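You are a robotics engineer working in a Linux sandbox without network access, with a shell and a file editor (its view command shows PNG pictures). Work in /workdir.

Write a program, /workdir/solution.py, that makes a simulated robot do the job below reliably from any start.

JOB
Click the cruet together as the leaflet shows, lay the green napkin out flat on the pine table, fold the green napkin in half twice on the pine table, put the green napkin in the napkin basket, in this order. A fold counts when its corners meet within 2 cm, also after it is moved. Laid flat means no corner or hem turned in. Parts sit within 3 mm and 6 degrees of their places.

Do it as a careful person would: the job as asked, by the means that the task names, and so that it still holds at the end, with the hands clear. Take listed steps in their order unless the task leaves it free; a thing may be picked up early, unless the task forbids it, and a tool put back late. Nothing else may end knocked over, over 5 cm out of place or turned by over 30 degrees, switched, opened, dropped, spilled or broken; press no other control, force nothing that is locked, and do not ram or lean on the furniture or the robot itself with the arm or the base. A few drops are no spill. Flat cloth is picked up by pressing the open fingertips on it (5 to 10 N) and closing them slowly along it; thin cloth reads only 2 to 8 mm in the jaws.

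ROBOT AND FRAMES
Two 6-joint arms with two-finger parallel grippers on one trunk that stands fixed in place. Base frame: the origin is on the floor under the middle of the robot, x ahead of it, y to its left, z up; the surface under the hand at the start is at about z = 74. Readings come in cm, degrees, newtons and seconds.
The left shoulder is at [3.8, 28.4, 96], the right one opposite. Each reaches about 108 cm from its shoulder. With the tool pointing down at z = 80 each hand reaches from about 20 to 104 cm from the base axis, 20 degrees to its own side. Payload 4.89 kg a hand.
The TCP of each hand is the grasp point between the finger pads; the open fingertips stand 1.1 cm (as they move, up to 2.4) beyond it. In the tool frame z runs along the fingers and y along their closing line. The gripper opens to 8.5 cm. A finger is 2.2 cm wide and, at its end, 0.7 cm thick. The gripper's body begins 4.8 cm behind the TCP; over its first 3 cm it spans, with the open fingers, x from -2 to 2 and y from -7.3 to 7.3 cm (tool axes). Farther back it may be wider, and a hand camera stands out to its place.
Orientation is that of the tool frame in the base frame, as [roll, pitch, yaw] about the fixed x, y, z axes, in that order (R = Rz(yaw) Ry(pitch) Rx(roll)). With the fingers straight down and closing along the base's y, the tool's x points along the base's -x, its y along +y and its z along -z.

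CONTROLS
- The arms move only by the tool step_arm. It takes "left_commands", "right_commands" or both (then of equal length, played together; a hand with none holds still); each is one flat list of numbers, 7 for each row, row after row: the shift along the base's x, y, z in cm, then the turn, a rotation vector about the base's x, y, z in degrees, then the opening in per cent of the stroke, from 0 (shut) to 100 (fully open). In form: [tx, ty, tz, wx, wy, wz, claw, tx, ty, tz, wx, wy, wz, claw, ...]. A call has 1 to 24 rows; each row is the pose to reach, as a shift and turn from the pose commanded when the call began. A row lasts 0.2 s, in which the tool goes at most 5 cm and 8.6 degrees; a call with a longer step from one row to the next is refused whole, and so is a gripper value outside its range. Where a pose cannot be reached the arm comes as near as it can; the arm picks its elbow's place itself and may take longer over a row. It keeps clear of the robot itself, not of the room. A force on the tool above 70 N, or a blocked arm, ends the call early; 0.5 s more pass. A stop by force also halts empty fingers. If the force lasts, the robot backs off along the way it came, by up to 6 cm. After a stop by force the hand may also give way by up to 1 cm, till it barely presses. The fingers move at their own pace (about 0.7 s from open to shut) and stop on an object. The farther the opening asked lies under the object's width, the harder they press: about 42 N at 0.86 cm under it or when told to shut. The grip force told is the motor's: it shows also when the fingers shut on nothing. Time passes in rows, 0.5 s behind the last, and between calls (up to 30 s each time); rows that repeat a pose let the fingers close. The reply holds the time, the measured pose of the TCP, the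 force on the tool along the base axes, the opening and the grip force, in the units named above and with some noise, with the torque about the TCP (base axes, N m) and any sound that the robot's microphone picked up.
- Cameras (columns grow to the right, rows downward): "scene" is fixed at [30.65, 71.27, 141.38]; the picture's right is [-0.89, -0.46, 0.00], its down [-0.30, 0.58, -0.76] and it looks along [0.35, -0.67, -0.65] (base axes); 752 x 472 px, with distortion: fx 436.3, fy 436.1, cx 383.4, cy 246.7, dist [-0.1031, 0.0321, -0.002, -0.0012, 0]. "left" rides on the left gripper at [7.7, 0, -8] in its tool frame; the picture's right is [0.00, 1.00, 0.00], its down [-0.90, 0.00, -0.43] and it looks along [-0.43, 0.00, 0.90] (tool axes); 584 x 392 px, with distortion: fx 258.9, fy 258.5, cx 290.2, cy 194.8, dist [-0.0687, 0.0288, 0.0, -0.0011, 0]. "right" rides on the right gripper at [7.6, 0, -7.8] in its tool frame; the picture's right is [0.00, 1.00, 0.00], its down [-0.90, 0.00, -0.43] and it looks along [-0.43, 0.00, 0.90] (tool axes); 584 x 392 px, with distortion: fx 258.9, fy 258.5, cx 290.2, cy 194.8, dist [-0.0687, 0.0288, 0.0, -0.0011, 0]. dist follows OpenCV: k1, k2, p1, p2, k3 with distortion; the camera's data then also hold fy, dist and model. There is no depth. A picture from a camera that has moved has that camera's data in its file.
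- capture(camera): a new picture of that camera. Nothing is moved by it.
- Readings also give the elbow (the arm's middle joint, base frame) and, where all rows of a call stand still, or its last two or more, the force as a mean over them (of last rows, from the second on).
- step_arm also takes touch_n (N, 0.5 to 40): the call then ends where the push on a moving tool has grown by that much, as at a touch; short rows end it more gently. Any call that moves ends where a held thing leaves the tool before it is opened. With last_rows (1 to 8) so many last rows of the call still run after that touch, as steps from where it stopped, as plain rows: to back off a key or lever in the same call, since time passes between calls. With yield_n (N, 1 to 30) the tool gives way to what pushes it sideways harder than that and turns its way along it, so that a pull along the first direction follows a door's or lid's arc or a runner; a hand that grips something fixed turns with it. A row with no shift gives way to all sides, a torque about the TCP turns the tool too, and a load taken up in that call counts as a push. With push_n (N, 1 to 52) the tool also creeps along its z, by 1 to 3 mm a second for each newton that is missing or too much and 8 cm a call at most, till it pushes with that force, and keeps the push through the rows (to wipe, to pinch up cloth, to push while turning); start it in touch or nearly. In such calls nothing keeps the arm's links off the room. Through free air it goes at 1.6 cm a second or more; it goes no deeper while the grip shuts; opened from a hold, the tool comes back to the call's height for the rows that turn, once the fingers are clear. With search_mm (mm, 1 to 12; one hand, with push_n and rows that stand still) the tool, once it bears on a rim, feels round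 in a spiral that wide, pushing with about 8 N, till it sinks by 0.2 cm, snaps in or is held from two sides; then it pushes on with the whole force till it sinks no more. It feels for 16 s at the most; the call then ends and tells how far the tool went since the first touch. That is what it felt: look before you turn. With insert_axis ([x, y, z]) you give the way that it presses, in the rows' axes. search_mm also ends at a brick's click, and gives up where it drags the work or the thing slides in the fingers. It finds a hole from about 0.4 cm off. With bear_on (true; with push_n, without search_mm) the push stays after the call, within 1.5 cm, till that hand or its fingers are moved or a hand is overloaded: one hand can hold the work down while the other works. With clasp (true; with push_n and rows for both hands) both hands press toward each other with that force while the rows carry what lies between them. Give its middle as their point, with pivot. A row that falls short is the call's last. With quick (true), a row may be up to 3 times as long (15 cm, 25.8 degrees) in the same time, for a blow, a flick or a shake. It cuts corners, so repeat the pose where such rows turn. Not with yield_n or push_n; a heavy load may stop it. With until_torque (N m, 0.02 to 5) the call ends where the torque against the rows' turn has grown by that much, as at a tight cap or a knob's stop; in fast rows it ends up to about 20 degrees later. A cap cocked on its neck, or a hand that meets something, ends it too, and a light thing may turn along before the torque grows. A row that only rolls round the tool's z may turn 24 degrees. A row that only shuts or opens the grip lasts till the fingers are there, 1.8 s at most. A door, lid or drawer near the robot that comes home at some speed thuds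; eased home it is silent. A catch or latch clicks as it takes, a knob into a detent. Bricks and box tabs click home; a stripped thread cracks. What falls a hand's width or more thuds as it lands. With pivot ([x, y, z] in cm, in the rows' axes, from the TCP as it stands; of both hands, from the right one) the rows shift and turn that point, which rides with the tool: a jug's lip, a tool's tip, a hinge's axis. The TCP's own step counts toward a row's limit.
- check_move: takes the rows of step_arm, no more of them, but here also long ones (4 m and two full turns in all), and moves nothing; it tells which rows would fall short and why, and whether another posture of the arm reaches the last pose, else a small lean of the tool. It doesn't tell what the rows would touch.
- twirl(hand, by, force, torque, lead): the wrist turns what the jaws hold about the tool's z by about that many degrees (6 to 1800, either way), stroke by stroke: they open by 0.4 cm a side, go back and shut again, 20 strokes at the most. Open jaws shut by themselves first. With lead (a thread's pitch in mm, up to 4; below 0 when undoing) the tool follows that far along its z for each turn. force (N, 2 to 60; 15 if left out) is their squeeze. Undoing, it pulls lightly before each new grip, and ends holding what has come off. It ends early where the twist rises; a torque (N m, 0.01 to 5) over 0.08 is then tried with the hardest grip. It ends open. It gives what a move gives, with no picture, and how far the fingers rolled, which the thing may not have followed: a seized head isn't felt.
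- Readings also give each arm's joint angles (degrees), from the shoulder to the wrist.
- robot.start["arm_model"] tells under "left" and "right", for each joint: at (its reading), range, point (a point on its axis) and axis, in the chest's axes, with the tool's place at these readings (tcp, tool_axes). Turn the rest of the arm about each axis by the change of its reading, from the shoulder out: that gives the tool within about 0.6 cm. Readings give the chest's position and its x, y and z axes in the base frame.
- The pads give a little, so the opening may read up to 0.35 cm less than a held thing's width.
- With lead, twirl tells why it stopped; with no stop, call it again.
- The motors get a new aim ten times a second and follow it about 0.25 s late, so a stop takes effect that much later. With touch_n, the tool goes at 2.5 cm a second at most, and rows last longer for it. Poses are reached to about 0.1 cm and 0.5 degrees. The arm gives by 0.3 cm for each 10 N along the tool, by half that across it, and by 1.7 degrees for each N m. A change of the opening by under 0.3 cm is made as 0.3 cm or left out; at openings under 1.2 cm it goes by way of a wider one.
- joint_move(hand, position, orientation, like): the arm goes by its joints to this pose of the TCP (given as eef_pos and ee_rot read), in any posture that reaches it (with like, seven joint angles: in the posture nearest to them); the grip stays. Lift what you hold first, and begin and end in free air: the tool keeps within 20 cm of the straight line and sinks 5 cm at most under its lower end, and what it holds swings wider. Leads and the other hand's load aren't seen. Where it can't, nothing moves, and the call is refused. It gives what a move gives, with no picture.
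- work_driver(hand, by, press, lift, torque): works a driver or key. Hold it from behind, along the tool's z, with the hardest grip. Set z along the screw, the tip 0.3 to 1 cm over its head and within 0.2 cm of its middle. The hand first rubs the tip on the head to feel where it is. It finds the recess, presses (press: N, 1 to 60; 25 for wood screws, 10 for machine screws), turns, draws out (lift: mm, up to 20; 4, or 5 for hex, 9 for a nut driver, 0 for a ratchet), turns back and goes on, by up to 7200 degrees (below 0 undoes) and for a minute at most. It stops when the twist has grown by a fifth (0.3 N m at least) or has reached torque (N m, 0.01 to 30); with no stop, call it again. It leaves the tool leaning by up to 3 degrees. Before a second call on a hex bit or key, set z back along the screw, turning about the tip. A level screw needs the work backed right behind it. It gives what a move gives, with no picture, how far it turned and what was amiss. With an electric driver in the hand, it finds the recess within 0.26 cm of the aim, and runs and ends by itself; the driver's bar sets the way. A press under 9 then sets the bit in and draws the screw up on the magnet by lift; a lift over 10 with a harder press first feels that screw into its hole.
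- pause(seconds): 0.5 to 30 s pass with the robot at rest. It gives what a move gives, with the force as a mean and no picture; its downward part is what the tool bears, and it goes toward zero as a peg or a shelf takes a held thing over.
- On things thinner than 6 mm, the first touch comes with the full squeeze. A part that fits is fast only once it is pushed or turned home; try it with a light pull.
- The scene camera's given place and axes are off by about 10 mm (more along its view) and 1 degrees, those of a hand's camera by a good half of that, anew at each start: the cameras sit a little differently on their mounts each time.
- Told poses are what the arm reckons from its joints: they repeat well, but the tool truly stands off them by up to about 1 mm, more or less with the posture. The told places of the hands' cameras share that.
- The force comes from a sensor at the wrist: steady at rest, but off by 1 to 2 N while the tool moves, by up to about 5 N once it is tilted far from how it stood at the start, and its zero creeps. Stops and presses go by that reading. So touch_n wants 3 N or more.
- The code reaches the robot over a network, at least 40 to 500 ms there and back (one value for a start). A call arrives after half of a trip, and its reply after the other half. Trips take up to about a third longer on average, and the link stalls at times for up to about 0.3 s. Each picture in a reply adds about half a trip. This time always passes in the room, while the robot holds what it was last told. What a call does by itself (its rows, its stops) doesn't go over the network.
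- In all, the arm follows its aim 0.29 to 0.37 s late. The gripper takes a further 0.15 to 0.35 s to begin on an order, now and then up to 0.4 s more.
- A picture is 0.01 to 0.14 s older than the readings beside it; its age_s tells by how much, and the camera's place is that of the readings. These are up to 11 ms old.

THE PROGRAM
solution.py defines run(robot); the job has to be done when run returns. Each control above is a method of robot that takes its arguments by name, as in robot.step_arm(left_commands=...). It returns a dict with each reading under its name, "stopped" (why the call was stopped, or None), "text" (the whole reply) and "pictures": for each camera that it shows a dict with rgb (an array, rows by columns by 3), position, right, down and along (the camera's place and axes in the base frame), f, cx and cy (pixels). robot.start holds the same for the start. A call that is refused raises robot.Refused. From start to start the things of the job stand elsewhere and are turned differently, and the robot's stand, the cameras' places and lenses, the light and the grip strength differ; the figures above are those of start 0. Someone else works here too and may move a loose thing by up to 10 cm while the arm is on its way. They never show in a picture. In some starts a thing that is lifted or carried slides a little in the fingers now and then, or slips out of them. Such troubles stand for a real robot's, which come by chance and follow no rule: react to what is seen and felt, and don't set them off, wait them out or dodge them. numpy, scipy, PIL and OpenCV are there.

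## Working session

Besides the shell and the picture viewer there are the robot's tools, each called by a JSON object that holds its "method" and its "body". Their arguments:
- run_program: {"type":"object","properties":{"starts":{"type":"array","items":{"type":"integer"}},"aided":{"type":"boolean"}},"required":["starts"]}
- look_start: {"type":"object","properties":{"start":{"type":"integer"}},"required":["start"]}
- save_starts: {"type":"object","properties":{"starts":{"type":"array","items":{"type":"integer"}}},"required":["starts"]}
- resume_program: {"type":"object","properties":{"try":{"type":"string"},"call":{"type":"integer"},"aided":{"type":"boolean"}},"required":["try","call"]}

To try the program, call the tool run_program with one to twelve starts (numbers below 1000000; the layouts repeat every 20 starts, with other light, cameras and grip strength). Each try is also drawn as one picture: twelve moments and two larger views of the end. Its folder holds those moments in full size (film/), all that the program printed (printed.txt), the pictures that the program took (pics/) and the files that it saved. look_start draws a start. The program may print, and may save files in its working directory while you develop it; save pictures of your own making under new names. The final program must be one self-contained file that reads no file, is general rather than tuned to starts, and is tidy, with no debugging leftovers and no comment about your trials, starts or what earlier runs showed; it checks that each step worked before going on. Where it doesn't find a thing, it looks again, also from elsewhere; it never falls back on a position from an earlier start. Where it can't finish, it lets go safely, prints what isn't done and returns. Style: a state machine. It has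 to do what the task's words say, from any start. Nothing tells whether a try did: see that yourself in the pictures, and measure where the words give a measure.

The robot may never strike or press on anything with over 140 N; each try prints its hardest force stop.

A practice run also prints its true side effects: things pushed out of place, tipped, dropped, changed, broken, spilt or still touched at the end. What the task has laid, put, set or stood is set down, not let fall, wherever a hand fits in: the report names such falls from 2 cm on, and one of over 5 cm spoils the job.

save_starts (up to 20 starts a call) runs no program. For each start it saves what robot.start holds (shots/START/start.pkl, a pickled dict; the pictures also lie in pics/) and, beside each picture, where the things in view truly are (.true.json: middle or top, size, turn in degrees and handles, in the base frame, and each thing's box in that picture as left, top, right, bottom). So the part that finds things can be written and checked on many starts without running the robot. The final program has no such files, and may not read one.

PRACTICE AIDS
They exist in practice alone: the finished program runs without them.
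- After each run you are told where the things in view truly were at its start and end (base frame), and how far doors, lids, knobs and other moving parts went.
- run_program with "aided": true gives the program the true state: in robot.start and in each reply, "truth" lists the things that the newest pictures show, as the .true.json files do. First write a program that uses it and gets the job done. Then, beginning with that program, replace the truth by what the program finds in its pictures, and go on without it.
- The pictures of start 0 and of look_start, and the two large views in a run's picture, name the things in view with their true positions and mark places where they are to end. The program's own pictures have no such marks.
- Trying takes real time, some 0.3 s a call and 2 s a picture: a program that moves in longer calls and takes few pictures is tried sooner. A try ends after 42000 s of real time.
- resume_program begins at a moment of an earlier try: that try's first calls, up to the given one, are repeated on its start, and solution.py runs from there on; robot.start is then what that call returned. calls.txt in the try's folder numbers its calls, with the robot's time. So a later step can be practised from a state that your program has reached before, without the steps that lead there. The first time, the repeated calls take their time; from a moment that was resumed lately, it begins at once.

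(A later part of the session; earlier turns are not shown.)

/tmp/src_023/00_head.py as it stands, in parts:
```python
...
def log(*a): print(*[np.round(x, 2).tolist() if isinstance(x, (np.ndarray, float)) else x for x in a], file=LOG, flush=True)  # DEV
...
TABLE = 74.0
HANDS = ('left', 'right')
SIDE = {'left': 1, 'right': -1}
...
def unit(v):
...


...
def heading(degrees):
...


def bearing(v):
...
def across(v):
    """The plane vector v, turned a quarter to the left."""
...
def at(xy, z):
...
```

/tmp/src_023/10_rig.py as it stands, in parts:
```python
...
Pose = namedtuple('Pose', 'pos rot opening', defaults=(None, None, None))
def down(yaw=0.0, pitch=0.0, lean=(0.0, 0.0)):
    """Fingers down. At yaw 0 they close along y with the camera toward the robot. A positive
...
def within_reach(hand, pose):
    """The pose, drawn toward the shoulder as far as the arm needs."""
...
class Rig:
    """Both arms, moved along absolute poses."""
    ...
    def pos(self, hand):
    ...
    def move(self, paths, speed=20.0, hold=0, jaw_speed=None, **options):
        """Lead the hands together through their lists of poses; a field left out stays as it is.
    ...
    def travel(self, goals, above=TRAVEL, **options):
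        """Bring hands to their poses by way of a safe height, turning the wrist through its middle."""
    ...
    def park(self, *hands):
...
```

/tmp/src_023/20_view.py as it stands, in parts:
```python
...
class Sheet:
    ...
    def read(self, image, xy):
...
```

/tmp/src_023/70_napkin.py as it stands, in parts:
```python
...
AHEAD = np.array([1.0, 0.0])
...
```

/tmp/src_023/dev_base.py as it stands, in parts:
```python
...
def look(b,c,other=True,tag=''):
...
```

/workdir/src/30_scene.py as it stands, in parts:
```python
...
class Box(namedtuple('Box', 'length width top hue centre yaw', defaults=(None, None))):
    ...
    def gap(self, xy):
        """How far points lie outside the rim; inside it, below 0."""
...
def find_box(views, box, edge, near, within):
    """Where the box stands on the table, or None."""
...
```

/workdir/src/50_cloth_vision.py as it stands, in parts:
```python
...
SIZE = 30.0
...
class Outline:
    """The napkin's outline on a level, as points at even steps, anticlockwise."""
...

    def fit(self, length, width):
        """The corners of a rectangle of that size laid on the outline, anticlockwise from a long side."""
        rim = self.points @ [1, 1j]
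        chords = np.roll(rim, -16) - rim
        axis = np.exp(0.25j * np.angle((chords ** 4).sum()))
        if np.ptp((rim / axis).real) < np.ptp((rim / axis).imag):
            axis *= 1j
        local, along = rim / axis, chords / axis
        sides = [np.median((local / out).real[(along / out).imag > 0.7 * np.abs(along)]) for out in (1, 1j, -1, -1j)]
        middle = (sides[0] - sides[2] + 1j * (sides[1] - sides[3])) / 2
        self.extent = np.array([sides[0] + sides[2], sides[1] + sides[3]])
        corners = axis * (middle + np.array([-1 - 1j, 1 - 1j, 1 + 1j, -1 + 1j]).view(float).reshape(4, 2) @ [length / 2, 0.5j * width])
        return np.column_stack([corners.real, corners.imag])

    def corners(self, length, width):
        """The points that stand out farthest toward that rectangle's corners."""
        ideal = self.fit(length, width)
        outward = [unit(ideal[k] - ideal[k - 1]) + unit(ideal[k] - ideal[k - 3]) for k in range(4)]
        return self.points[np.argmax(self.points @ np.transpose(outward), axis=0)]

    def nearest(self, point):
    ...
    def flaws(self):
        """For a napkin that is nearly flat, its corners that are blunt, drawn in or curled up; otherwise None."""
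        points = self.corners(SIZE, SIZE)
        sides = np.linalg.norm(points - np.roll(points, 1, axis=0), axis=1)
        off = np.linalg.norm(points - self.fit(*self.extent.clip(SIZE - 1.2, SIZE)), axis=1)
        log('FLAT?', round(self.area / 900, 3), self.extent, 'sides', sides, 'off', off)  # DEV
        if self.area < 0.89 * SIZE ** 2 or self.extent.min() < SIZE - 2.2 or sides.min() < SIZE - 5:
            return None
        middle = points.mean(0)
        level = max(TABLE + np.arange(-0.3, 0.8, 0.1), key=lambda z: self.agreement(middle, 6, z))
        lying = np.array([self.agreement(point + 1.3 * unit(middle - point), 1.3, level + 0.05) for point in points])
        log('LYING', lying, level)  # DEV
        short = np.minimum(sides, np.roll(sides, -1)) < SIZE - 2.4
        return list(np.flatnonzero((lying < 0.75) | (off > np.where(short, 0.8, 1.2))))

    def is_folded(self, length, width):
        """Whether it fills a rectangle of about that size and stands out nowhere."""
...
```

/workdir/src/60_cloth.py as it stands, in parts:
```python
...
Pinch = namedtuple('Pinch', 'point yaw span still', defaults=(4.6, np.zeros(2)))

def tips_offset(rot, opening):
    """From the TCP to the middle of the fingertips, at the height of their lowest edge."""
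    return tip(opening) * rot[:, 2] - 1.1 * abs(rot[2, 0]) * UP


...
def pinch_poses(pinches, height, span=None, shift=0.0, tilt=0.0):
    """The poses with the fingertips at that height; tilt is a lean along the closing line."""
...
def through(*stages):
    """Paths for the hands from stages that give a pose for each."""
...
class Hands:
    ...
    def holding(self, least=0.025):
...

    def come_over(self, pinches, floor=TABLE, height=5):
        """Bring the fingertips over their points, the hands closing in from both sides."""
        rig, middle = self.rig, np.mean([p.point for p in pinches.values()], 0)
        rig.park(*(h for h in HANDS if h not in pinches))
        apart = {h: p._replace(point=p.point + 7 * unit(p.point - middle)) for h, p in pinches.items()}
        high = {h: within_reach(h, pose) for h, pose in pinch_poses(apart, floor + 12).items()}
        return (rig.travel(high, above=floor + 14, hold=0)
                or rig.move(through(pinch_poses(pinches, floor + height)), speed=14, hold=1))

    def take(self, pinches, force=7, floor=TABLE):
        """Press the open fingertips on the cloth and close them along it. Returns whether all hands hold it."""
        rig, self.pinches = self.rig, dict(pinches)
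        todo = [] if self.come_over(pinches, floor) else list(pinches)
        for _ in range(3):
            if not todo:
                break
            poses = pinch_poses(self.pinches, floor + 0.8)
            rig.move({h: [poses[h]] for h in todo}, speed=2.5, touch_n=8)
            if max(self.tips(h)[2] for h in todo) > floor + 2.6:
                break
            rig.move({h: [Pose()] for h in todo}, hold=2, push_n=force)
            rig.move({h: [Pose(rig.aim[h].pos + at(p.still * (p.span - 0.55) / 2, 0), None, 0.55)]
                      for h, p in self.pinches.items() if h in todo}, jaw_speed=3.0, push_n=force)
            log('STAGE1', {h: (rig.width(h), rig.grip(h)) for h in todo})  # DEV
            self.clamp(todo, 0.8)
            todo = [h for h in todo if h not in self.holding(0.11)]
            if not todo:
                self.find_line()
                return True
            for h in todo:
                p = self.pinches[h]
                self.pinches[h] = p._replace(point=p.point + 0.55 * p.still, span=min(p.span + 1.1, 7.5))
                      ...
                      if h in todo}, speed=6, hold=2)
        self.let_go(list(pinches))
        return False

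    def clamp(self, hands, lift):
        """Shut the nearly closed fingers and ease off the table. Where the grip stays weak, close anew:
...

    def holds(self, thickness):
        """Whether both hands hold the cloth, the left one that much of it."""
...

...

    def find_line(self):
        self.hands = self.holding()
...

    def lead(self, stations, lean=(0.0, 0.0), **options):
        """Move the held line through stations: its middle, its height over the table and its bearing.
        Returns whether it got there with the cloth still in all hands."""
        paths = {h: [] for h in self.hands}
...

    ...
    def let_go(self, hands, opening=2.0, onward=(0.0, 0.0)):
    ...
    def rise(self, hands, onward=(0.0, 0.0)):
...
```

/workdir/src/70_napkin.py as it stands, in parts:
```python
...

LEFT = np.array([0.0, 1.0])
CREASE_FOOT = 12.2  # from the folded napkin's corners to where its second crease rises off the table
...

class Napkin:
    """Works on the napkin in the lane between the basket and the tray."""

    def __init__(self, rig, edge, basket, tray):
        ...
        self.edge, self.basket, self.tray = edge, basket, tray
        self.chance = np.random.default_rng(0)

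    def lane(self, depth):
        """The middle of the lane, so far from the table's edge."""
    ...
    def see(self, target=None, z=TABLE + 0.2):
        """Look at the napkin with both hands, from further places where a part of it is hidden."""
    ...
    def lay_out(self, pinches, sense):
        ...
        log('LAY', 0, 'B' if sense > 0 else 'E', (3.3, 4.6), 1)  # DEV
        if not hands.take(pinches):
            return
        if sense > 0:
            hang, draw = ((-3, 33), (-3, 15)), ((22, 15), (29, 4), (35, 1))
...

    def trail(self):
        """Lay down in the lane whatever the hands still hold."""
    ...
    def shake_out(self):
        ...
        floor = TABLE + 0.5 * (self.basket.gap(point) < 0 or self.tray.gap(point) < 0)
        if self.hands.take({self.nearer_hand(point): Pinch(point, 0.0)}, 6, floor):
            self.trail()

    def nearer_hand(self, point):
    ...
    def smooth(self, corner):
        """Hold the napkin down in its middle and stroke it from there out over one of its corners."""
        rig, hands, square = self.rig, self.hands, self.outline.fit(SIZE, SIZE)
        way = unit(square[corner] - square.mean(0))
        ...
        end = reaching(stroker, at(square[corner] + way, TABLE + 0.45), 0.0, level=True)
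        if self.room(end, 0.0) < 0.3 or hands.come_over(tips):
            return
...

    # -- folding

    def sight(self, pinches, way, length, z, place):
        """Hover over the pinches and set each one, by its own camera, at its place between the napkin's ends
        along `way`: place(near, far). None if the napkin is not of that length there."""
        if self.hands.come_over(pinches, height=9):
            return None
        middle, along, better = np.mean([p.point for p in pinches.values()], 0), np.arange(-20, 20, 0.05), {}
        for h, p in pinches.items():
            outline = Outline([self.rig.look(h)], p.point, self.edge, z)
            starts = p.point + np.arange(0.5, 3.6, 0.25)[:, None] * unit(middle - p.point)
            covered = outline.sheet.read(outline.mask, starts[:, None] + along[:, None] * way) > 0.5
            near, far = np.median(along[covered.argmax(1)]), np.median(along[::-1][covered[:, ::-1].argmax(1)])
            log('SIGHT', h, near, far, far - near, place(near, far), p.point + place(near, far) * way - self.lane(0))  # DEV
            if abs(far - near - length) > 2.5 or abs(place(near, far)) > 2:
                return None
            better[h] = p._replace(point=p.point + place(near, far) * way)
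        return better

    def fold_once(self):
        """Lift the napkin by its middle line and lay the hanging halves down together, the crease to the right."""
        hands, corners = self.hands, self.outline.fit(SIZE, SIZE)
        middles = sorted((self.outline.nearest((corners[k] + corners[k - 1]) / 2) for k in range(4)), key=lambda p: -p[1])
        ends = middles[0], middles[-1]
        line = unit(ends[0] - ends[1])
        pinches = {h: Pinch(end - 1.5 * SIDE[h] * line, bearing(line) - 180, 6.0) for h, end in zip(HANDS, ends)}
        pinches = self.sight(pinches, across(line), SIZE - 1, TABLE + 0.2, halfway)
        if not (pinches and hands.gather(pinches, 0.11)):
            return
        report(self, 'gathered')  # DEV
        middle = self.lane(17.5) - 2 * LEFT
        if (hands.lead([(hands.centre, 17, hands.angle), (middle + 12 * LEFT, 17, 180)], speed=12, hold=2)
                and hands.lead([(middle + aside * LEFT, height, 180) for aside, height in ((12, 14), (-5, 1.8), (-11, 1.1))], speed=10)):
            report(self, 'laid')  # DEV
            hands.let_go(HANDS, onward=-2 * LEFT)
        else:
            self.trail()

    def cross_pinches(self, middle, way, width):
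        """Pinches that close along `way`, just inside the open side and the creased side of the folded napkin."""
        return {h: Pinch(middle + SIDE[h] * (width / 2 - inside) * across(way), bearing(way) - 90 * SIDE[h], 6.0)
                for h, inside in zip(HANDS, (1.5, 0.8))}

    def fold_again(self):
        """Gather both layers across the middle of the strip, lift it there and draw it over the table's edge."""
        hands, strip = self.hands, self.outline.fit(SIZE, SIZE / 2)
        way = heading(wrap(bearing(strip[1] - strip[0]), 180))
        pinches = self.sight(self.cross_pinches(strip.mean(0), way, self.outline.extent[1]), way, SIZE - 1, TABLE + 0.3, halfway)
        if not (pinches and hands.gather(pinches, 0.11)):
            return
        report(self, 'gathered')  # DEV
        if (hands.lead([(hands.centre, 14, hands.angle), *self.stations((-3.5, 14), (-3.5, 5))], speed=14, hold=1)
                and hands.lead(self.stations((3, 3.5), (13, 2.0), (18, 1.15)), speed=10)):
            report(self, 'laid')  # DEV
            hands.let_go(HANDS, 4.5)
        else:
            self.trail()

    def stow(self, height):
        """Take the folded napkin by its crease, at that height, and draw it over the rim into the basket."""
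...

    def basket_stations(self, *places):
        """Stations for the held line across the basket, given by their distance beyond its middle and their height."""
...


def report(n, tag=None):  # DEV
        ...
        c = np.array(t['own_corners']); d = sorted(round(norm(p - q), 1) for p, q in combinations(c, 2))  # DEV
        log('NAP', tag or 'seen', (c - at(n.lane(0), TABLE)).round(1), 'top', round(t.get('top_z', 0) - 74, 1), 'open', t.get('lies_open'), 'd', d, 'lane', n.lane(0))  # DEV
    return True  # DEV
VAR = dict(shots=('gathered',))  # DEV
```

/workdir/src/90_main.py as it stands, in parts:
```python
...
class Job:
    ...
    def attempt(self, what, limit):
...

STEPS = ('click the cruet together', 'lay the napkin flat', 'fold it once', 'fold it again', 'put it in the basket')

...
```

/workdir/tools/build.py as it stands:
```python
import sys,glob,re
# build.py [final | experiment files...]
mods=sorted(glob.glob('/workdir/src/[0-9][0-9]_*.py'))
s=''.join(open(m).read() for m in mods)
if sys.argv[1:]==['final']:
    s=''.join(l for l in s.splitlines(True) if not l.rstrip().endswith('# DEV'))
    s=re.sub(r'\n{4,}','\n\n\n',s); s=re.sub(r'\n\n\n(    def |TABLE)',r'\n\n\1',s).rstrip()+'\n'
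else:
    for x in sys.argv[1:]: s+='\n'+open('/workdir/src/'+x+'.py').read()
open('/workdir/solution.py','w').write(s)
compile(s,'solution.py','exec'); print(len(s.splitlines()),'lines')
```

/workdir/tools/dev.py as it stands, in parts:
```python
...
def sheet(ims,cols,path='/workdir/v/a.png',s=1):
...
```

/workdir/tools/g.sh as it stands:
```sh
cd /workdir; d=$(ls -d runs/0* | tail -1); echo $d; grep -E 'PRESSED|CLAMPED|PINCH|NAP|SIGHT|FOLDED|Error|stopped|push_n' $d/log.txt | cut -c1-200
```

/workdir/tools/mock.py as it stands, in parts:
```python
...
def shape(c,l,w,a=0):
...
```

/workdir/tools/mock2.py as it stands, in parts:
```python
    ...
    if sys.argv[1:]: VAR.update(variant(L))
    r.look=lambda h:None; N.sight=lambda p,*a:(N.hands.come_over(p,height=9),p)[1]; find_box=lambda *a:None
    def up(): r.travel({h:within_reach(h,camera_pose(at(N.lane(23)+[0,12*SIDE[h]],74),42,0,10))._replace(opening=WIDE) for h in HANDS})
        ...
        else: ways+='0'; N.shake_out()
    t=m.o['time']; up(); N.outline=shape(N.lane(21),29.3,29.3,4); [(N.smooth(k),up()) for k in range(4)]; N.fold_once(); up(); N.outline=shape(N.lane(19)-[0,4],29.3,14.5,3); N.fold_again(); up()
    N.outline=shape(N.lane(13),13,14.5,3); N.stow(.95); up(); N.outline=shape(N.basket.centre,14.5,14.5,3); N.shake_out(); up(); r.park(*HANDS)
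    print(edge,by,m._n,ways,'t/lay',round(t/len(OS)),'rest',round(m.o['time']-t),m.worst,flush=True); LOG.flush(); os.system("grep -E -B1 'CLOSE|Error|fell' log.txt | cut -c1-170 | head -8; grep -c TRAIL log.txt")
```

{"method": "resume_program", "body": {"try": "024_start3", "call": 178, "aided": true}}

```text
start 3: the program ran to its end; ended at 379 s after 17 calls; force stops 0; side effects: check napkin is still touched; picture: runs/032_start3/film.png
truly, at the start (base frame, cm): cruet stand middle [53.6, -14.8, 75.5], turned 118.0 degrees; cruet salt pot middle [53.5, -38.4, 76.9], turned -83.0 degrees; cruet pepper pot middle [52.7, -31.6, 76.9], turned -83.0 degrees; pick holder middle [60.9, -37.4, 77.1], turned -83.0 degrees; cruet handle middle [60.1, -30.7, 80.4], turned -83.0 degrees; white cruet top middle [45.2, -32.5, 75.1], turned -83.0 degrees; black cruet top middle [46.0, -39.3, 75.1], turned -83.0 degrees; green napkin middle [52.0, 8.2, 75.6], its own corners [[62.2, 11.2, 75.0], [58.3, 0.2, 74.1], [56.8, 0.4, 77.2], [37.0, 13.9, 74.1]], 38% lying open; pine table top [77.5, -20.5, 74.0], turned -90.0 degrees; linen basket top [51.7, 32.5, 74.5], turned -90.0 degrees; cruet tray middle [53.1, -35.0, 75.7], turned -83.0 degrees; napkin basket middle [51.7, 32.5, 76.0], turned -90.0 degrees
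truly, at the end (base frame, cm): cruet stand middle [55.1, -53.6, 75.5], turned 114.0 degrees; cruet salt pot middle [53.5, -38.4, 76.9], turned -83.0 degrees; cruet pepper pot middle [52.7, -31.6, 76.9], turned -83.0 degrees; white cruet top middle [45.2, -32.5, 75.1], turned -83.0 degrees; black cruet top middle [46.0, -39.3, 75.1], turned -83.0 degrees; green napkin middle [54.2, -8.6, 81.4], its own corners [[57.4, -4.0, 74.1], [49.5, -5.9, 74.1], [51.7, -2.4, 76.1], [53.2, -0.5, 76.7]], 14% lying open; pine table top [77.5, -20.5, 74.0], turned -90.0 degrees; linen basket top [51.7, 32.5, 74.5], turned -90.0 degrees; cruet tray middle [53.1, -35.0, 75.7], turned -83.0 degrees; napkin basket middle [51.7, 32.5, 76.0], turned -90.0 degrees
```

```bash
cd /workdir; sh tools/g.sh
```

```text
runs/032_start3
#8 t=358.3 l [53.89, -2.36, 75.77] F[-1.2, 1.5, 10.4] w7.16 g2.4 r [54.01, -14.76, 75.78] F[-1.8, -1.4, 9.0] w7.13 g2.5 push_n  
#9 t=364.0 l [53.9, -2.41, 76.53] F[-1.8, -0.8, 11.8] w3.19 g2.6 r [53.99, -14.73, 76.57] F[-2.1, 1.1, 10.5] w3.13 g1.8 push_n  
PRESSED [[-1.9, 0.4], [1.8, 0.0], [1.9, -0.1], [-1.9, 0.1]]
#11 t=365.4 l [53.8, -2.25, 76.65] F[0.2, -0.3, 0.3] w3.13 g0.2 r [53.83, -14.75, 76.65] F[-1.0, -0.3, 0.4] w3.04 g0.0  stopped in row 2 (right hand): the held thing left the tool; the commanded  
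PINCH {'left': 1.19, 'right': 0.23} [25.7, 30.6] 
CLAMPED [[-2.0, 2.4], [2.3, -0.8], [2.6, -0.8], [-4.2, 2.3]]
NAP hanging [[20.9, -3.4, 0.1], [13.1, -5.3, 0.1], [15.2, -1.8, 2.1], [16.8, 0.1, 2.7]] top 16.4 open 0.14 d [2.6, 4.5, 6.0, 6.2, 7.0, 8.0] lane [36.5, -0.6]
```

```bash
cd /workdir; ls runs/032*/pics/*.png | xargs -n1 basename | tr '\n' ' '; grep -v '^   pic' runs/032*/log.txt | cut -c1-200 | tail -n 14; python3 - <<'EOF'
import cv2,numpy as np,glob
fs=sorted(glob.glob('runs/032*/pics/*t.png'))[2:5]+sorted(glob.glob('runs/031*/pics/23[56]*t.png'))+sorted(glob.glob('runs/029*/pics/23[5]*t.png'))
ims=[cv2.resize(cv2.imread(f)[110:392,90:500],None,fx=1.3,fy=1.3,interpolation=cv2.INTER_CUBIC) for f in fs]
for im,f in zip(ims,fs): cv2.putText(im,f[5:8]+f[-14:],(4,14),0,.5,(255,0,0),1)
cv2.imwrite('v/a.png',np.vstack([np.hstack(ims[:3]),np.hstack(ims[3:6])]))
EOF
```

```text
218_left.png 221_left.png 227_left.png 232_left.png 233_right.png 235_scene.png #4 t=353.1 l [53.86, -2.4, 80.63] F[0.6, 0.2, 0.0] w7.05 g0.0 r [53.92, -14.78, 80.62] F[-0.8, -0.8, 0.8] w6.99 g0.0   
#6 t=354.4 l [53.85, -2.38, 78.64] F[0.4, 0.1, 0.6] w7.05 g0.0 r [53.93, -14.79, 78.69] F[-1.2, -0.3, 1.6] w6.99 g0.1   
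#7 t=356.0 l [53.84, -2.35, 76.23] F[0.4, 0.1, 0.2] w7.05 g0.0 r [53.91, -14.79, 76.29] F[-1.1, -0.1, 1.2] w6.99 g0.1   
#8 t=358.3 l [53.89, -2.36, 75.77] F[-1.2, 1.5, 10.4] w7.16 g2.4 r [54.01, -14.76, 75.78] F[-1.8, -1.4, 9.0] w7.13 g2.5 push_n  
#9 t=364.0 l [53.9, -2.41, 76.53] F[-1.8, -0.8, 11.8] w3.19 g2.6 r [53.99, -14.73, 76.57] F[-2.1, 1.1, 10.5] w3.13 g1.8 push_n  
PRESSED [[-1.9, 0.4], [1.8, 0.0], [1.9, -0.1], [-1.9, 0.1]]
#11 t=365.4 l [53.8, -2.25, 76.65] F[0.2, -0.3, 0.3] w3.13 g0.2 r [53.83, -14.75, 76.65] F[-1.0, -0.3, 0.4] w3.04 g0.0  stopped in row 2 (right hand): the held thing left the tool; the commanded  
#12 t=372.6 l [53.89, -2.33, 76.89] F[0.3, 0.1, 0.3] w1.19 g26.2 r [53.99, -14.81, 76.97] F[-1.3, -1.3, 0.3] w0.52 g1.1   
#13 t=374.1 l [53.89, -2.33, 76.89] F[0.0, 0.1, 0.3] w1.19 g25.8 r [53.99, -14.81, 76.96] F[-1.5, -0.7, 0.4] w0.23 g29.3   
#14 t=375.6 l [53.88, -2.34, 77.42] F[0.1, -0.2, -0.1] w1.19 g25.7 r [53.98, -14.81, 77.49] F[-1.2, 0.1, 0.4] w0.23 g30.6   
PINCH {'left': 1.19, 'right': 0.23} [25.7, 30.6] 
CLAMPED [[-2.0, 2.4], [2.3, -0.8], [2.6, -0.8], [-4.2, 2.3]]
#17 t=378.4 l [53.88, -2.3, 90.48] F[0.5, 0.2, -0.3] w1.19 g25.7 r [53.96, -14.81, 90.4] F[-1.3, -0.5, 0.4] w0.23 g29.8   
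NAP hanging [[20.9, -3.4, 0.1], [13.1, -5.3, 0.1], [15.2, -1.8, 2.1], [16.8, 0.1, 2.7]] top 16.4 open 0.14 d [2.6, 4.5, 6.0, 6.2, 7.0, 8.0] lane [36.5, -0.6]
```

View /workdir/v/a.png

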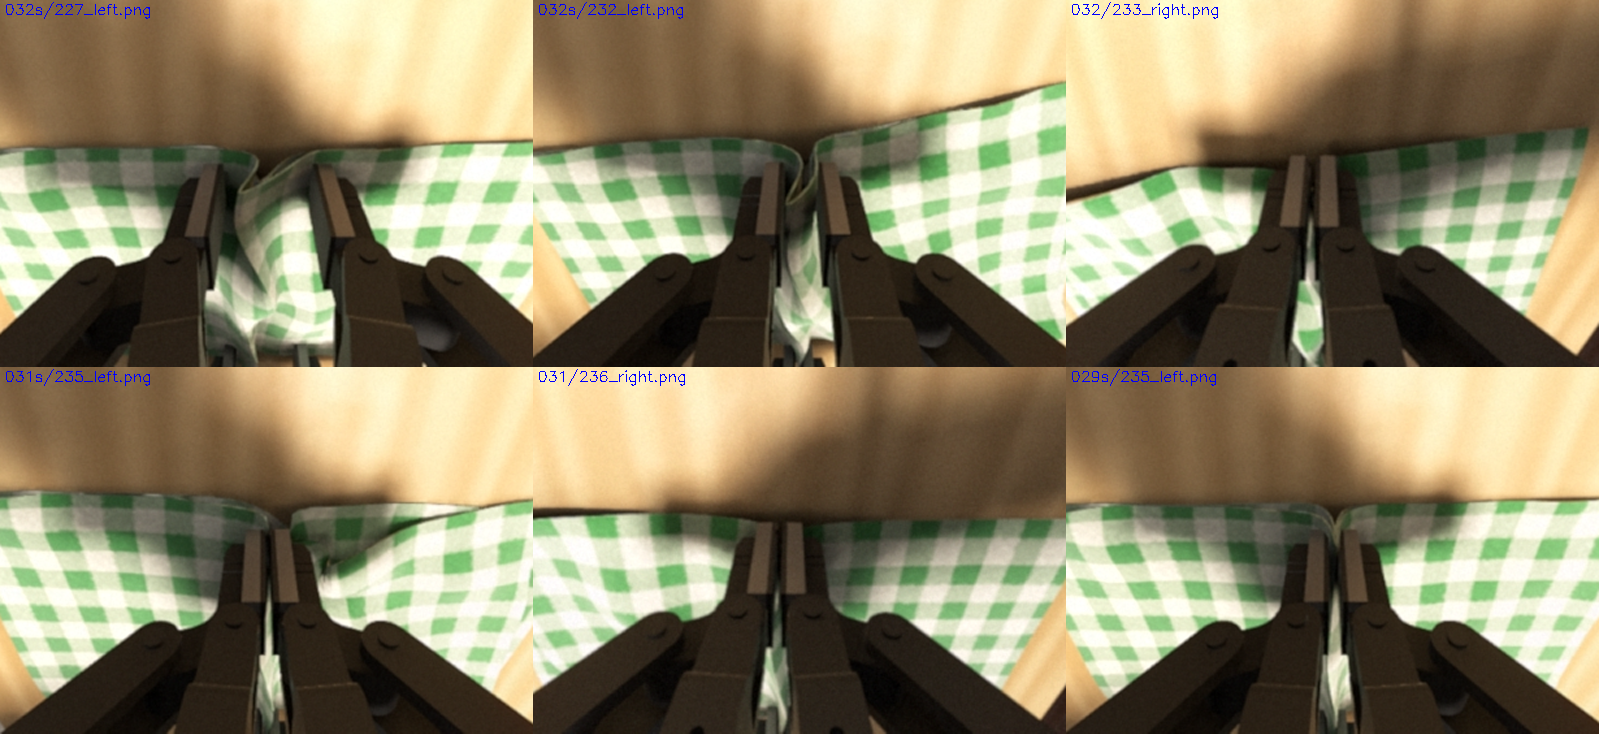

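```bash
cd /workdir
cat > src/x27.py <<'EOF'
def run(robot):
    r=Rig(robot); first=True
    for edge in (31.5,36.5,51.5):
      for y in (-22,-14,-6,2,10):
        out=[]
        for tau in (25,35,45,55):
            cmd={}
            for h in HANDS:
                flat=[]
                for x,z,t in ((edge+5,86,0),(edge-2,80,tau),(edge-1,73.5,tau)):
                    rot=down(-90*SIDE[h],lean=(t,-SIDE[h]*4)); pos=np.array([x,y+6*SIDE[h],z])-2.2*rot[:,2]; b=r.aim[h]
                    flat+=[*(pos-b.pos),*Rotation.from_matrix(rot@b.rot.T).as_rotvec(degrees=True),50]
                cmd[h+'_commands']=[float(v) for v in flat]
            o=robot.check_move(**cmd); log(edge,y,tau,o['text'][:330].replace('\n',' | '))
EOF
python3 tools/build.py x27
```

```text
1723 lines
```

{"method": "run_program", "body": {"starts": [4]}}

```text
start 4: the program ran to its end; ended at 12 s after 60 calls; force stops 0; side effects: none; picture: runs/033_start4/film.png
truly, at the start (base frame, cm): cruet stand middle [48.1, -23.1, 75.5], turned 33.0 degrees; cruet salt pot middle [49.0, -47.4, 76.9], turned -89.0 degrees; cruet pepper pot middle [48.9, -40.6, 76.9], turned -89.0 degrees; pick holder middle [56.5, -47.2, 77.1], turned -89.0 degrees; cruet handle middle [56.4, -40.5, 80.4], turned -89.0 degrees; white cruet top middle [41.4, -40.7, 75.1], turned -89.0 degrees; black cruet top middle [41.5, -47.5, 75.1], turned -89.0 degrees; green napkin middle [47.0, -1.8, 75.6], its own corners [[57.2, 1.2, 75.0], [53.3, -9.8, 74.1], [51.8, -9.6, 77.2], [32.0, 3.9, 74.1]], 38% lying open; pine table top [72.5, -30.5, 74.0], turned -90.0 degrees; linen basket top [46.7, 22.5, 74.5], turned -90.0 degrees; cruet tray middle [49.0, -44.0, 75.7], turned -89.0 degrees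; napkin basket middle [46.7, 22.5, 76.0], turned -90.0 degrees
truly, at the end (base frame, cm): cruet stand middle [48.1, -23.1, 75.5], turned 33.0 degrees; cruet salt pot middle [49.0, -47.4, 76.9], turned -89.0 degrees; cruet pepper pot middle [48.9, -40.6, 76.9], turned -89.0 degrees; pick holder middle [56.5, -47.2, 77.1], turned -89.0 degrees; cruet handle middle [56.4, -40.5, 80.4], turned -89.0 degrees; white cruet top middle [41.4, -40.7, 75.1], turned -89.0 degrees; black cruet top middle [41.5, -47.5, 75.1], turned -89.0 degrees; green napkin middle [47.0, -1.8, 75.6], its own corners [[57.2, 1.2, 75.0], [53.3, -9.8, 74.1], [51.8, -9.6, 77.2], [32.0, 3.9, 74.1]], 38% lying open; pine table top [72.5, -30.5, 74.0], turned -90.0 degrees; linen basket top [46.7, 22.5, 74.5], turned -90.0 degrees; cruet tray middle [49.0, -44.0, 75.7], turned -89.0 degrees; napkin basket middle [46.7, 22.5, 76.0], turned -90.0 degrees
```

```bash
cd /workdir; cut -c1-250 runs/033*/log.txt | head -22;  cut -c1-90 runs/033*/log.txt | tail -n +23
```

```text
31.5 -22 25 right hand would fall short: row 2, 3 (row 2: the arm would meet the robot's body; short by 5.1 cm and 14.0 degrees; no clear posture reaches the last pose from here; it does with the tool turned by [-9.0, -10.0, -5.0] degrees about the b
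31.5 -22 35 right hand would fall short: row 2, 3 (row 2: the arm would meet the robot's body; short by 6.3 cm and 23.0 degrees; no clear posture reaches the last pose from here; it does with the tool turned by [-12.0, 0.0, -9.0] degrees about the ba
31.5 -22 45 right hand would fall short: row 2, 3 (row 2: the arm would meet the robot's body; short by 7.2 cm and 33.0 degrees; no clear posture reaches the last pose from here; it does with the tool turned by [-11.0, 0.0, -11.0] degrees about the b
31.5 -22 55 left hand would fall short: row 3 (row 3: the arm would meet the robot's body; short by 2.7 cm and 0.0 degrees; no clear posture reaches the last pose from here; it does with the tool turned by [0.0, 15.0, -1.0] degrees about the base axe
31.5 -14 25 right hand would fall short: row 2, 3 (row 2: the arm would meet the robot's body; short by 2.5 cm and 6.0 degrees; another posture of the arm reaches the last pose)
31.5 -14 35 right hand would fall short: row 2, 3 (row 2: the arm would meet the robot's body; short by 4.0 cm and 15.0 degrees; another posture of the arm reaches the last pose)
31.5 -14 45 right hand would fall short: row 2, 3 (row 2: the arm would meet the robot's body; short by 5.2 cm and 24.0 degrees; another posture of the arm reaches the last pose)
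31.5 -14 55 left hand would fall short: row 3 (row 3: the arm would meet the robot's body; short by 3.3 cm and 0.0 degrees; no clear posture reaches the last pose from here; it does with the tool turned by [0.0, 15.0, -1.0] degrees about the base axe
31.5 -6 25 every row is in reach
31.5 -6 35 every row is in reach
31.5 -6 45 right hand would fall short: row 3 (row 3: the arm would meet the robot's body; short by 0.5 cm and 0.0 degrees; no clear posture reaches the last pose from here; it does with the tool turned by [-11.0, 0.0, -11.0] degrees about the base a
31.5 -6 55 left hand would fall short: row 3 (row 3: the arm would meet the robot's body; short by 4.0 cm and 0.0 degrees; no clear posture reaches the last pose from here; it does with the tool turned by [0.0, 15.0, -1.0] degrees about the base axes
31.5 2 25 every row is in reach
31.5 2 35 every row is in reach
31.5 2 45 every row is in reach
31.5 2 55 left hand would fall short: row 3 (row 3: the arm would meet the robot's body; short by 4.7 cm and 0.0 degrees; no clear posture reaches the last pose from here; it does with the tool turned by [0.0, 15.0, -1.0] degrees about the base axes)
31.5 10 25 left hand would fall short: row 3 (row 3: the arm would meet the robot's body; short by 6.6 cm and 0.0 degrees; another posture of the arm reaches the last pose)
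31.5 10 35 left hand would fall short: row 2, 3 (row 2: the arm would meet the robot's body; short by 2.0 cm and 7.0 degrees; no clear posture reaches the last pose from here; it does with the tool turned by [0.0, 15.0, -1.0] degrees about the base a
31.5 10 45 left hand would fall short: row 2, 3 (row 2: the arm would meet the robot's body; short by 3.3 cm and 14.0 degrees; no clear posture reaches the last pose from here; it does with the tool turned by [0.0, 15.0, -1.0] degrees about the base 
31.5 10 55 left hand would fall short: row 2, 3 (row 2: the arm would meet the robot's body; short by 4.2 cm and 22.0 degrees; no clear posture reaches the last pose from here; it does with the tool turned by [6.0, 11.0, 8.0] degrees about the base a
36.5 -22 25 right hand would fall short: row 2, 3 (row 2: the arm would meet the robot's body; short by 3.1 cm and 9.0 degrees; another posture of the arm reaches the last pose)
36.5 -22 35 right hand would fall short: row 2, 3 (row 2: the arm would meet the robot's body; short by 4.6 cm and 17.0 degrees; no clear posture reaches the last pose from here; it does with the tool turned by [-8.0, -10.0, -7.0] degrees about the b
36.5 -22 45 right hand would fall short: row 2, 3 (row 2: the arm would meet the robot's b
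36.5 -22 55 left hand would fall short: row 3 (row 3: the arm would meet the robot's body;
36.5 -14 25 right hand would fall short: row 2, 3 (row 2: the arm would meet the robot's b
36.5 -14 35 right hand would fall short: row 2, 3 (row 2: the arm would meet the robot's b
36.5 -14 45 right hand would fall short: row 2, 3 (row 2: the arm would meet the robot's b
36.5 -14 55 left hand would fall short: row 3 (row 3: the arm would meet the robot's body;
36.5 -6 25 every row is in reach
36.5 -6 35 every row is in reach
36.5 -6 45 every row is in reach
36.5 -6 55 left hand would fall short: row 3 (row 3: the arm would meet the robot's body; 
36.5 2 25 every row is in reach
36.5 2 35 every row is in reach
36.5 2 45 every row is in reach
36.5 2 55 left hand would fall short: row 3 (row 3: the arm would meet the robot's body; s
36.5 10 25 every row is in reach
36.5 10 35 every row is in reach
36.5 10 45 left hand would fall short: row 3 (row 3: the arm would meet the robot's body; 
36.5 10 55 left hand would fall short: row 2, 3 (row 2: the arm would meet the robot's bod
51.5 -22 25 every row is in reach
51.5 -22 35 every row is in reach
51.5 -22 45 every row is in reach
51.5 -22 55 right hand would fall short: row 2, 3 (row 2: the arm would meet the robot's b
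51.5 -14 25 every row is in reach
51.5 -14 35 every row is in reach
51.5 -14 45 every row is in reach
51.5 -14 55 every row is in reach
51.5 -6 25 every row is in reach
51.5 -6 35 every row is in reach
51.5 -6 45 every row is in reach
51.5 -6 55 every row is in reach
51.5 2 25 every row is in reach
51.5 2 35 every row is in reach
51.5 2 45 every row is in reach
51.5 2 55 every row is in reach
51.5 10 25 every row is in reach
51.5 10 35 every row is in reach
51.5 10 45 every row is in reach
51.5 10 55 every row is in reach
```

```bash
cd /workdir && python3 - <<'EOF'
p='src/60_cloth.py'; s=open(p).read()
old=s[s.index("    def come_over("):s.index("        for _ in range(3):")]
s=s.replace(old,'''    def come_over(self, pinches, height=TABLE + 5):
        """Bring the fingertips over their points, the hands closing in from both sides. Returns whether they got there."""
        rig, middle = self.rig, np.mean([p.point for p in pinches.values()], 0)
        rig.park(*(h for h in HANDS if h not in pinches))
        apart = {h: p._replace(point=p.point + 7 * unit(p.point - middle)) for h, p in pinches.items()}
        high = {h: within_reach(h, pose) for h, pose in pinch_poses(apart, TABLE + 12).items()}
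        return not (rig.travel(high, above=TABLE + 14, hold=0)
                    or rig.move(through(pinch_poses(pinches, height)), speed=14, hold=1))

    def take(self, pinches, force=7, floor=TABLE):
        """Press the open fingertips on the cloth and close them along it. Returns whether all hands hold it."""
        rig, self.pinches, todo = self.rig, dict(pinches), list(pinches)
''')
s=s.replace('''            if not todo:
                break
            poses = pinch_poses(self.pinches, floor + 0.8)''','''            poses = pinch_poses(self.pinches, floor + 0.8)''')
old=s[s.index("    def holds(self, thickness):"):s.index("    def find_line(self):")]
s=s.replace(old,'''    def take_overhang(self, pinches, thickness):
        """Take all layers by their faces where they stand out over the table's edge: the lower finger comes
        up under them and the upper one closes on it. Returns whether both hands hold cloth."""
        def stage(ahead, height, span):
            middle = np.array([ahead, TABLE + height]) + span / 2 * heading(TILT)
            return pinch_poses(pinches, middle[1], span, middle[0] * AHEAD, TILT * AHEAD)

        rig, level = self.rig, 0.4 + thickness / 2
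        if (rig.travel(stage(-4.5, 5, 8), above=TABLE + 14, hold=0)
                or rig.move(through(stage(-4.5, -2.8, 8), stage(-0.8, -2.8, 8)), speed=9)):
            rig.move(through(stage(-4.5, 5, 8)), speed=9)
            return False
        report(self, 'under')  # DEV
        rig.move(through(stage(-0.6, 0.2, 8), stage(-0.3, level, 7)), speed=4)
        report(self, 'raised')  # DEV
        rig.move(through(stage(-0.3, level, 0.55)), jaw_speed=5.0, hold=2)
        self.clamp(HANDS, 0.5)
        if len(self.holding(0.05)) < 2:
            self.let_go(HANDS, 3.0, -2 * AHEAD)
            return False
        self.find_line()
        return True

    def pat(self, pinches, onward):
        """Stroke a flap or a crease down flat with the closed fingertips."""
        rig = self.rig
        rig.move(through(*(pinch_poses(pinches, TABLE + height, 0.0, share * onward)
                           for height, share in ((5, -0.6), (2.8, -0.6), (1.1, 0.3)))), speed=9)
        rig.move({h: [Pose()] for h in HANDS}, hold=4, push_n=5)
        rig.move(through(pinch_poses(pinches, TABLE + 5, 0.0, 0.3 * onward)), speed=12)

    def push(self, pinches, step):
        """Set the closed fingertips on the table and move them just over it."""
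        rig = self.rig
        if self.come_over(pinches, TABLE + 1.2):
            rig.move({h: [Pose()] for h in HANDS}, hold=5, push_n=4)
            rig.move({h: [Pose(rig.pos(h) + at(share * step, 0.12)) for share in (0, 1)] for h in HANDS}, speed=4)
            self.rise(HANDS, -0.5 * unit(step))

''')
s=s.replace('''

def tips_offset(rot, opening):''','''AHEAD = np.array([1.0, 0.0])
LEFT = np.array([0.0, 1.0])
TILT = 35  # of the fingers at the table's edge


def tips_offset(rot, opening):''',1)
s=s.replace('''    def lead(self, stations, lean=(0.0, 0.0), **options):
        """Move the held line through stations: its middle, its height over the table and its bearing.
''','''    def lead(self, stations, lean=(0.0, 0.0), **options):
        """Move the held line through stations: its middle, its height over the table and its bearing.
''')
open(p,'w').write(s)

p='src/50_cloth_vision.py'; s=open(p).read()
s=s.replace('''    def fit(self, length, width):
        """The corners of a rectangle of that size laid on the outline, anticlockwise from a long side."""''','''    def fit(self, size=None):
        """The corners of a rectangle laid on the outline, anticlockwise from the near right one."""''')
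s=s.replace('''        if np.ptp((rim / axis).real) < np.ptp((rim / axis).imag):
            axis *= 1j
''','')
s=s.replace('''        corners = axis * (middle''','''        length, width = self.extent if size is None else size
        corners = axis * (middle''')
s=s.replace('''    def corners(self, length, width):
        """The points that stand out farthest toward that rectangle's corners."""
        ideal = self.fit(length, width)''','''    def corners(self):
        """The points that stand out farthest toward the rectangle's corners."""
        ideal = self.fit()''')
s=s.replace("self.corners(SIZE, SIZE)","self.corners()").replace("self.fit(*self.extent.clip(SIZE - 1.2, SIZE))","self.fit(self.extent.clip(SIZE - 1.2, SIZE))")
s=s.replace("        ideal = self.fit(length, width)\n        along","        ideal = self.fit()\n        along")
open(p,'w').write(s)

p='src/70_napkin.py'; s=open(p).read()
old=s[s.index("LEFT = np.array"):s.index("class Napkin:")]
s=s.replace(old,'''FLAT = 29.3  # the napkin's side as it lies
OVERHANG = 2.2


''')
s=s.replace("self.outline.fit(SIZE, SIZE)","self.outline.fit((SIZE, SIZE))")
s=s.replace('''        if not hands.take(pinches):
            return
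        if sense''','''        if not (hands.come_over(pinches) and hands.take(pinches)):
            return
        if sense''')
s=s.replace('''        if self.hands.take({self.nearer_hand(point): Pinch(point, 0.0)}, 6, floor):''','''        pinches = {self.nearer_hand(point): Pinch(point, 0.0)}
        if self.hands.come_over(pinches, floor + 5) and self.hands.take(pinches, 6, floor):''')
s=s.replace("or hands.come_over(tips):","or not hands.come_over(tips):")
old=s[s.index("    # -- folding"):s.index("    def basket_stations")]
s=s.replace(old,'''    # -- folding

    def centred(self, pinches, way):
        """The pinches, each set by its own hand's camera halfway between the napkin's hems along `way`;
        None if the napkin is no longer there."""
        middle, along, better = np.mean([p.point for p in pinches.values()], 0), np.arange(-20, 20, 0.05), {}
        for h, p in pinches.items():
            outline = Outline([self.rig.look(h)], p.point, self.edge)
            starts = p.point + np.arange(0.5, 3.6, 0.25)[:, None] * unit(middle - p.point)
            covered = outline.sheet.read(outline.mask, starts[:, None] + along[:, None] * way) > 0.5
            near, far = np.median(along[covered.argmax(1)]), np.median(along[::-1][covered[:, ::-1].argmax(1)])
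            log('SIGHT', h, near, far, far - near, (near + far) / 2, p.point + (near + far) / 2 * way - self.lane(0))  # DEV
            if abs(far - near - FLAT) > 2.5 or abs(near + far) > 4:
                return None
            better[h] = p._replace(point=p.point + (near + far) / 2 * way)
        return better

    def track(self, depth):
        """Where in the lane both hands can work at the table's edge: as nearly straight ahead as the basket allows."""
        return np.array([self.edge + depth, min(self.lane(0)[1] + 11.5, -1.0)])

    def fold_once(self):
        """Lift the napkin by its middle line and lay the hanging halves down together, the crease to the left."""
        hands, corners = self.hands, self.outline.fit()
        middles = sorted((self.outline.nearest((corners[k] + corners[k - 1]) / 2) for k in range(4)), key=lambda p: -p[1])
        ends = middles[0], middles[-1]
        line = unit(ends[0] - ends[1])
        pinches = {h: Pinch(end - 1.5 * SIDE[h] * line, bearing(line) - 180, 5.2) for h, end in zip(HANDS, ends)}
        pinches = hands.come_over(pinches, TABLE + 9) and self.centred(pinches, across(line))
        if not (pinches and hands.take(pinches)):
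            return
        report(self, 'gathered')  # DEV
        stations = [(self.track(2 + FLAT / 2) + aside * LEFT, height, 180)
                    for aside, height in ((-18, 17), (-18, 14), (-1, 1.5), (5, 1))]
        if not (hands.lead([(hands.centre, 17, hands.angle), stations[0]], speed=12, hold=2) and hands.lead(stations[1:], speed=10)):
            return self.trail()
        report(self, 'laid')  # DEV
        crease = hands.along_line(1.3 * LEFT)
        hands.let_go(HANDS, onward=2 * LEFT)
        hands.pat(crease, LEFT)

    def end_pinches(self, right, left, shift=0.0):
        """Pinches that close along the lane, just inside the corners of one end of the folded napkin."""
        return {h: Pinch(corner + 1.4 * unit(other - corner) + shift * AHEAD, -90.0 * SIDE[h], 0.0)
                for h, corner, other in zip(HANDS, (left, right), (right, left))}

    def overhang(self, length):
        """How far the near end of the folded napkin, which is that long, stands out over the table's edge."""
        return self.edge + length - self.outline.fit()[1:3, 0].mean()

    def push_to_edge(self, length):
        right, left = self.outline.fit()[1:3]
        far = max(right[0], left[0]) + 2.0
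        pinches = {h: p._replace(point=np.array([far, p.point[1]])) for h, p in self.end_pinches(right, left).items()}
        self.hands.push(pinches, (self.edge - OVERHANG + length + 0.7 - far) * AHEAD)

    def take_end(self, thickness):
        right, _, _, left = self.outline.fit()
        pinches = self.end_pinches(np.array([self.edge, right[1]]), np.array([self.edge, left[1]]))
        return self.hands.take_overhang(pinches, thickness)

    def fold_again(self):
        """Lift the strip by its near end, draw it back on to the table and swing that end over on to the other one."""
        hands, flap = self.hands, self.overhang(FLAT)
        if not self.take_end(0.4):
            return
        report(self, 'gathered')  # DEV
        end, crease = 2.5, 2.5 + FLAT / 2
        radius = FLAT / 2 - 2.9

        def stations(*places):
            return [(self.track(depth), height, 90) for depth, height in places]

        swing = [(crease, 0.8) + radius * heading(angle) for angle in range(30, 151, 30)]
        if not (hands.lead(stations((3, 8), (8, 24), (3, 31), (-3, 31), (-3, 16)), speed=18, hold=1)
                and hands.lead(stations((17, 14), (24, 5), (end + FLAT - 2.8, 3)), speed=12) and report(self, 'drawn')
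                and hands.lead(stations(*swing[:3]), speed=10) and report(self, 'top')
                and hands.lead(stations(*swing[3:], (end + flap, 1.6)), TILT * AHEAD, speed=8)):
            return self.trail()
        report(self, 'laid')  # DEV
        hem, crease = (hands.along_line((depth - end - flap) * AHEAD) for depth in (end + 1.2, crease - 1.7))
        hands.let_go(HANDS, 2.0, -1.0 * AHEAD)
        report(self, 'released')  # DEV
        hands.pat(hem, -AHEAD)
        report(self, 'patted')  # DEV
        hands.pat(crease, 0.5 * AHEAD)

    def stow(self):
        """Take the folded napkin by its hems and draw it over the rim into the basket."""
        hands = self.hands
        if not self.take_end(0.8):
            return
        report(self, 'gathered')  # DEV
        lift = [(hands.centre + 3 * AHEAD, 8, 90), (hands.centre + 6 * AHEAD, 20, 90)]
        if not hands.lead(lift + self.basket_stations((-7, 22)), speed=14, hold=1):
            return self.trail()
        views = [self.rig.look(h) for h in HANDS]
        self.basket = find_box(views, self.basket, self.edge, self.basket.centre, 12) or self.basket
        if not (hands.lead(self.basket_stations((-13, 20), (-13, 14.5)), speed=14, hold=1)
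                and hands.lead(self.basket_stations((-9, 10), (-4, 6.5), (2, 4.5), (5, 1.9)), speed=8)):
            return self.trail()
        report(self, 'laid')  # DEV
        hands.let_go(HANDS, 2.0, 2 * heading(hands.angle - 90))

''')
s=s.replace("(c - at(n.lane(0), TABLE)).round(1)","(c - at(NAP[0].lane(0), TABLE)).round(1)").replace("'lane', n.lane(0))","'lane', NAP[0].lane(0))").replace("VAR = dict(","NAP = []  # DEV\nVAR = dict(")
s=s.replace("        self.chance = np.random.default_rng(0)\n","        self.chance = np.random.default_rng(0)\n        NAP[:] = [self]  # DEV\n")
open(p,'w').write(s)

p='src/60_cloth.py'; s=open(p).read()
s=s.replace('''    def lead(self, stations''','''    def along_line(self, shift):
        """Pinches at both ends of the held line, moved by that much."""
        return {h: Pinch(self.centre + shift + SIDE[h] * self.half * heading(self.angle), self.angle + self.turns[h]) for h in HANDS}

    def lead(self, stations''')
open(p,'w').write(s)

p='src/90_main.py'; s=open(p).read()
old=s[s.index("    def fold_once(self):"):s.index("STEPS = (")]
s=s.replace(old,'''    def fold_once(self):
        self.attempt('folding the napkin', 8)
        self.napkin.fold_once()
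        if not self.napkin.see().is_folded(FLAT, FLAT / 2):
            return self.check_flat
        self.done, self.length = 3, FLAT
        return self.push_to_edge

    def push_to_edge(self):
        """All layers of the folded napkin can be taken only where they stand out over the table's edge."""
        self.attempt('pushing the napkin to the edge', 16)
        napkin = self.napkin
        napkin.push_to_edge(self.length)
        napkin.see(z=TABLE + 0.4)
        return self.check_overhang

    def check_overhang(self):
        napkin = self.napkin
        overhang = napkin.overhang(self.length)
        log('OVERHANG', overhang)  # DEV
        if overhang > OVERHANG + 1.8 or not napkin.outline.is_folded(self.length - max(overhang, 0), FLAT / 2):
            return self.shake_out
        if overhang < OVERHANG - 0.7:
            return self.push_to_edge
        return self.fold_again if self.done == 3 else self.stow

    def fold_again(self):
        self.attempt('folding the napkin again', 8)
        self.napkin.fold_again()
        if not self.napkin.see(z=TABLE + 0.5).is_folded(FLAT / 2, FLAT / 2):
            return self.check_overhang
        self.done, self.length = 4, FLAT / 2
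        return self.push_to_edge

    def stow(self):
        self.attempt('putting the napkin in the basket', 6)
        napkin = self.napkin
        napkin.stow()
        outline = napkin.see(napkin.basket.centre + [4, -4], TABLE + 1.0)
        if napkin.basket.gap(outline.points).max() > 0:
            napkin.see(z=TABLE + 0.5)
            return self.check_overhang
        if not outline.is_folded(FLAT / 2, FLAT / 2):
            return self.shake_out
        self.done = 5
        return None


''')
open(p,'w').write(s)
EOF
cat > src/x28.py <<'EOF'
def trial(job):
    n=job.napkin; VAR.update(shots=('under','raised','gathered','laid','released'))
    n.track=lambda d:np.array([n.edge+d,-3.])
    n.see(); job.done,job.length=3,FLAT; state=job.push_to_edge
    while state and state!=job.shake_out and job.rig.reply['time']<520:
        log('STATE',state.__name__); state=state()
EOF
python3 - <<'EOF'
p='/workdir/tools/mock2.py'; s=open(p).read()
s=s.replace("N.sight=lambda p,*a:(N.hands.come_over(p,height=9),p)[1]","N.centred=lambda p,*a:p")
s=s[:s.index("N.outline=shape(N.lane(19)")]+"""N.outline=shape(N.track(16.6),29.3,14.5,2); N.push_to_edge(FLAT); up(); N.outline=shape(N.track(13.5),27,14.5,2); N.fold_again(); up()
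    N.outline=shape(N.track(10),14.6,14.5,1); N.push_to_edge(FLAT/2); up(); N.outline=shape(N.track(6.2),12.4,14.5,1); N.stow(); up()"""+s[s.index("; N.outline=shape(N.basket.centre"):]
open(p,'w').write(s)
EOF
python3 tools/mock2.py; python3 tools/build.py xs x28; grep -h -o 'lane \[[0-9.]*' runs/023*/log.txt | uniq -c | awk '{print $3}' | tr '\n' ' '
```

```text
51.5 17.5 268 -++++++++ t/lay 42 rest 240 {}
3
31.5 22.5 268 -++++++++ t/lay 42 rest 240 {}
3
46.5 32 269 -++++++++ t/lay 42 rest 243 {}
3
51.5 27.5 269 -++++++++ t/lay 42 rest 243 {}
3
36.5 16.3 268 -++++++++ t/lay 42 rest 239 {}
3
36.5 32.5 269 -++++++++ t/lay 42 rest 243 {}
3
36.5 27 269 -++++++++ t/lay 42 rest 242 {}
3
1805 lines
[46.5 [36.5 [31.5 [36.75 [31.5 [51.5 [36.25 [36.5 [51.5 [41.5 [51.5 
```

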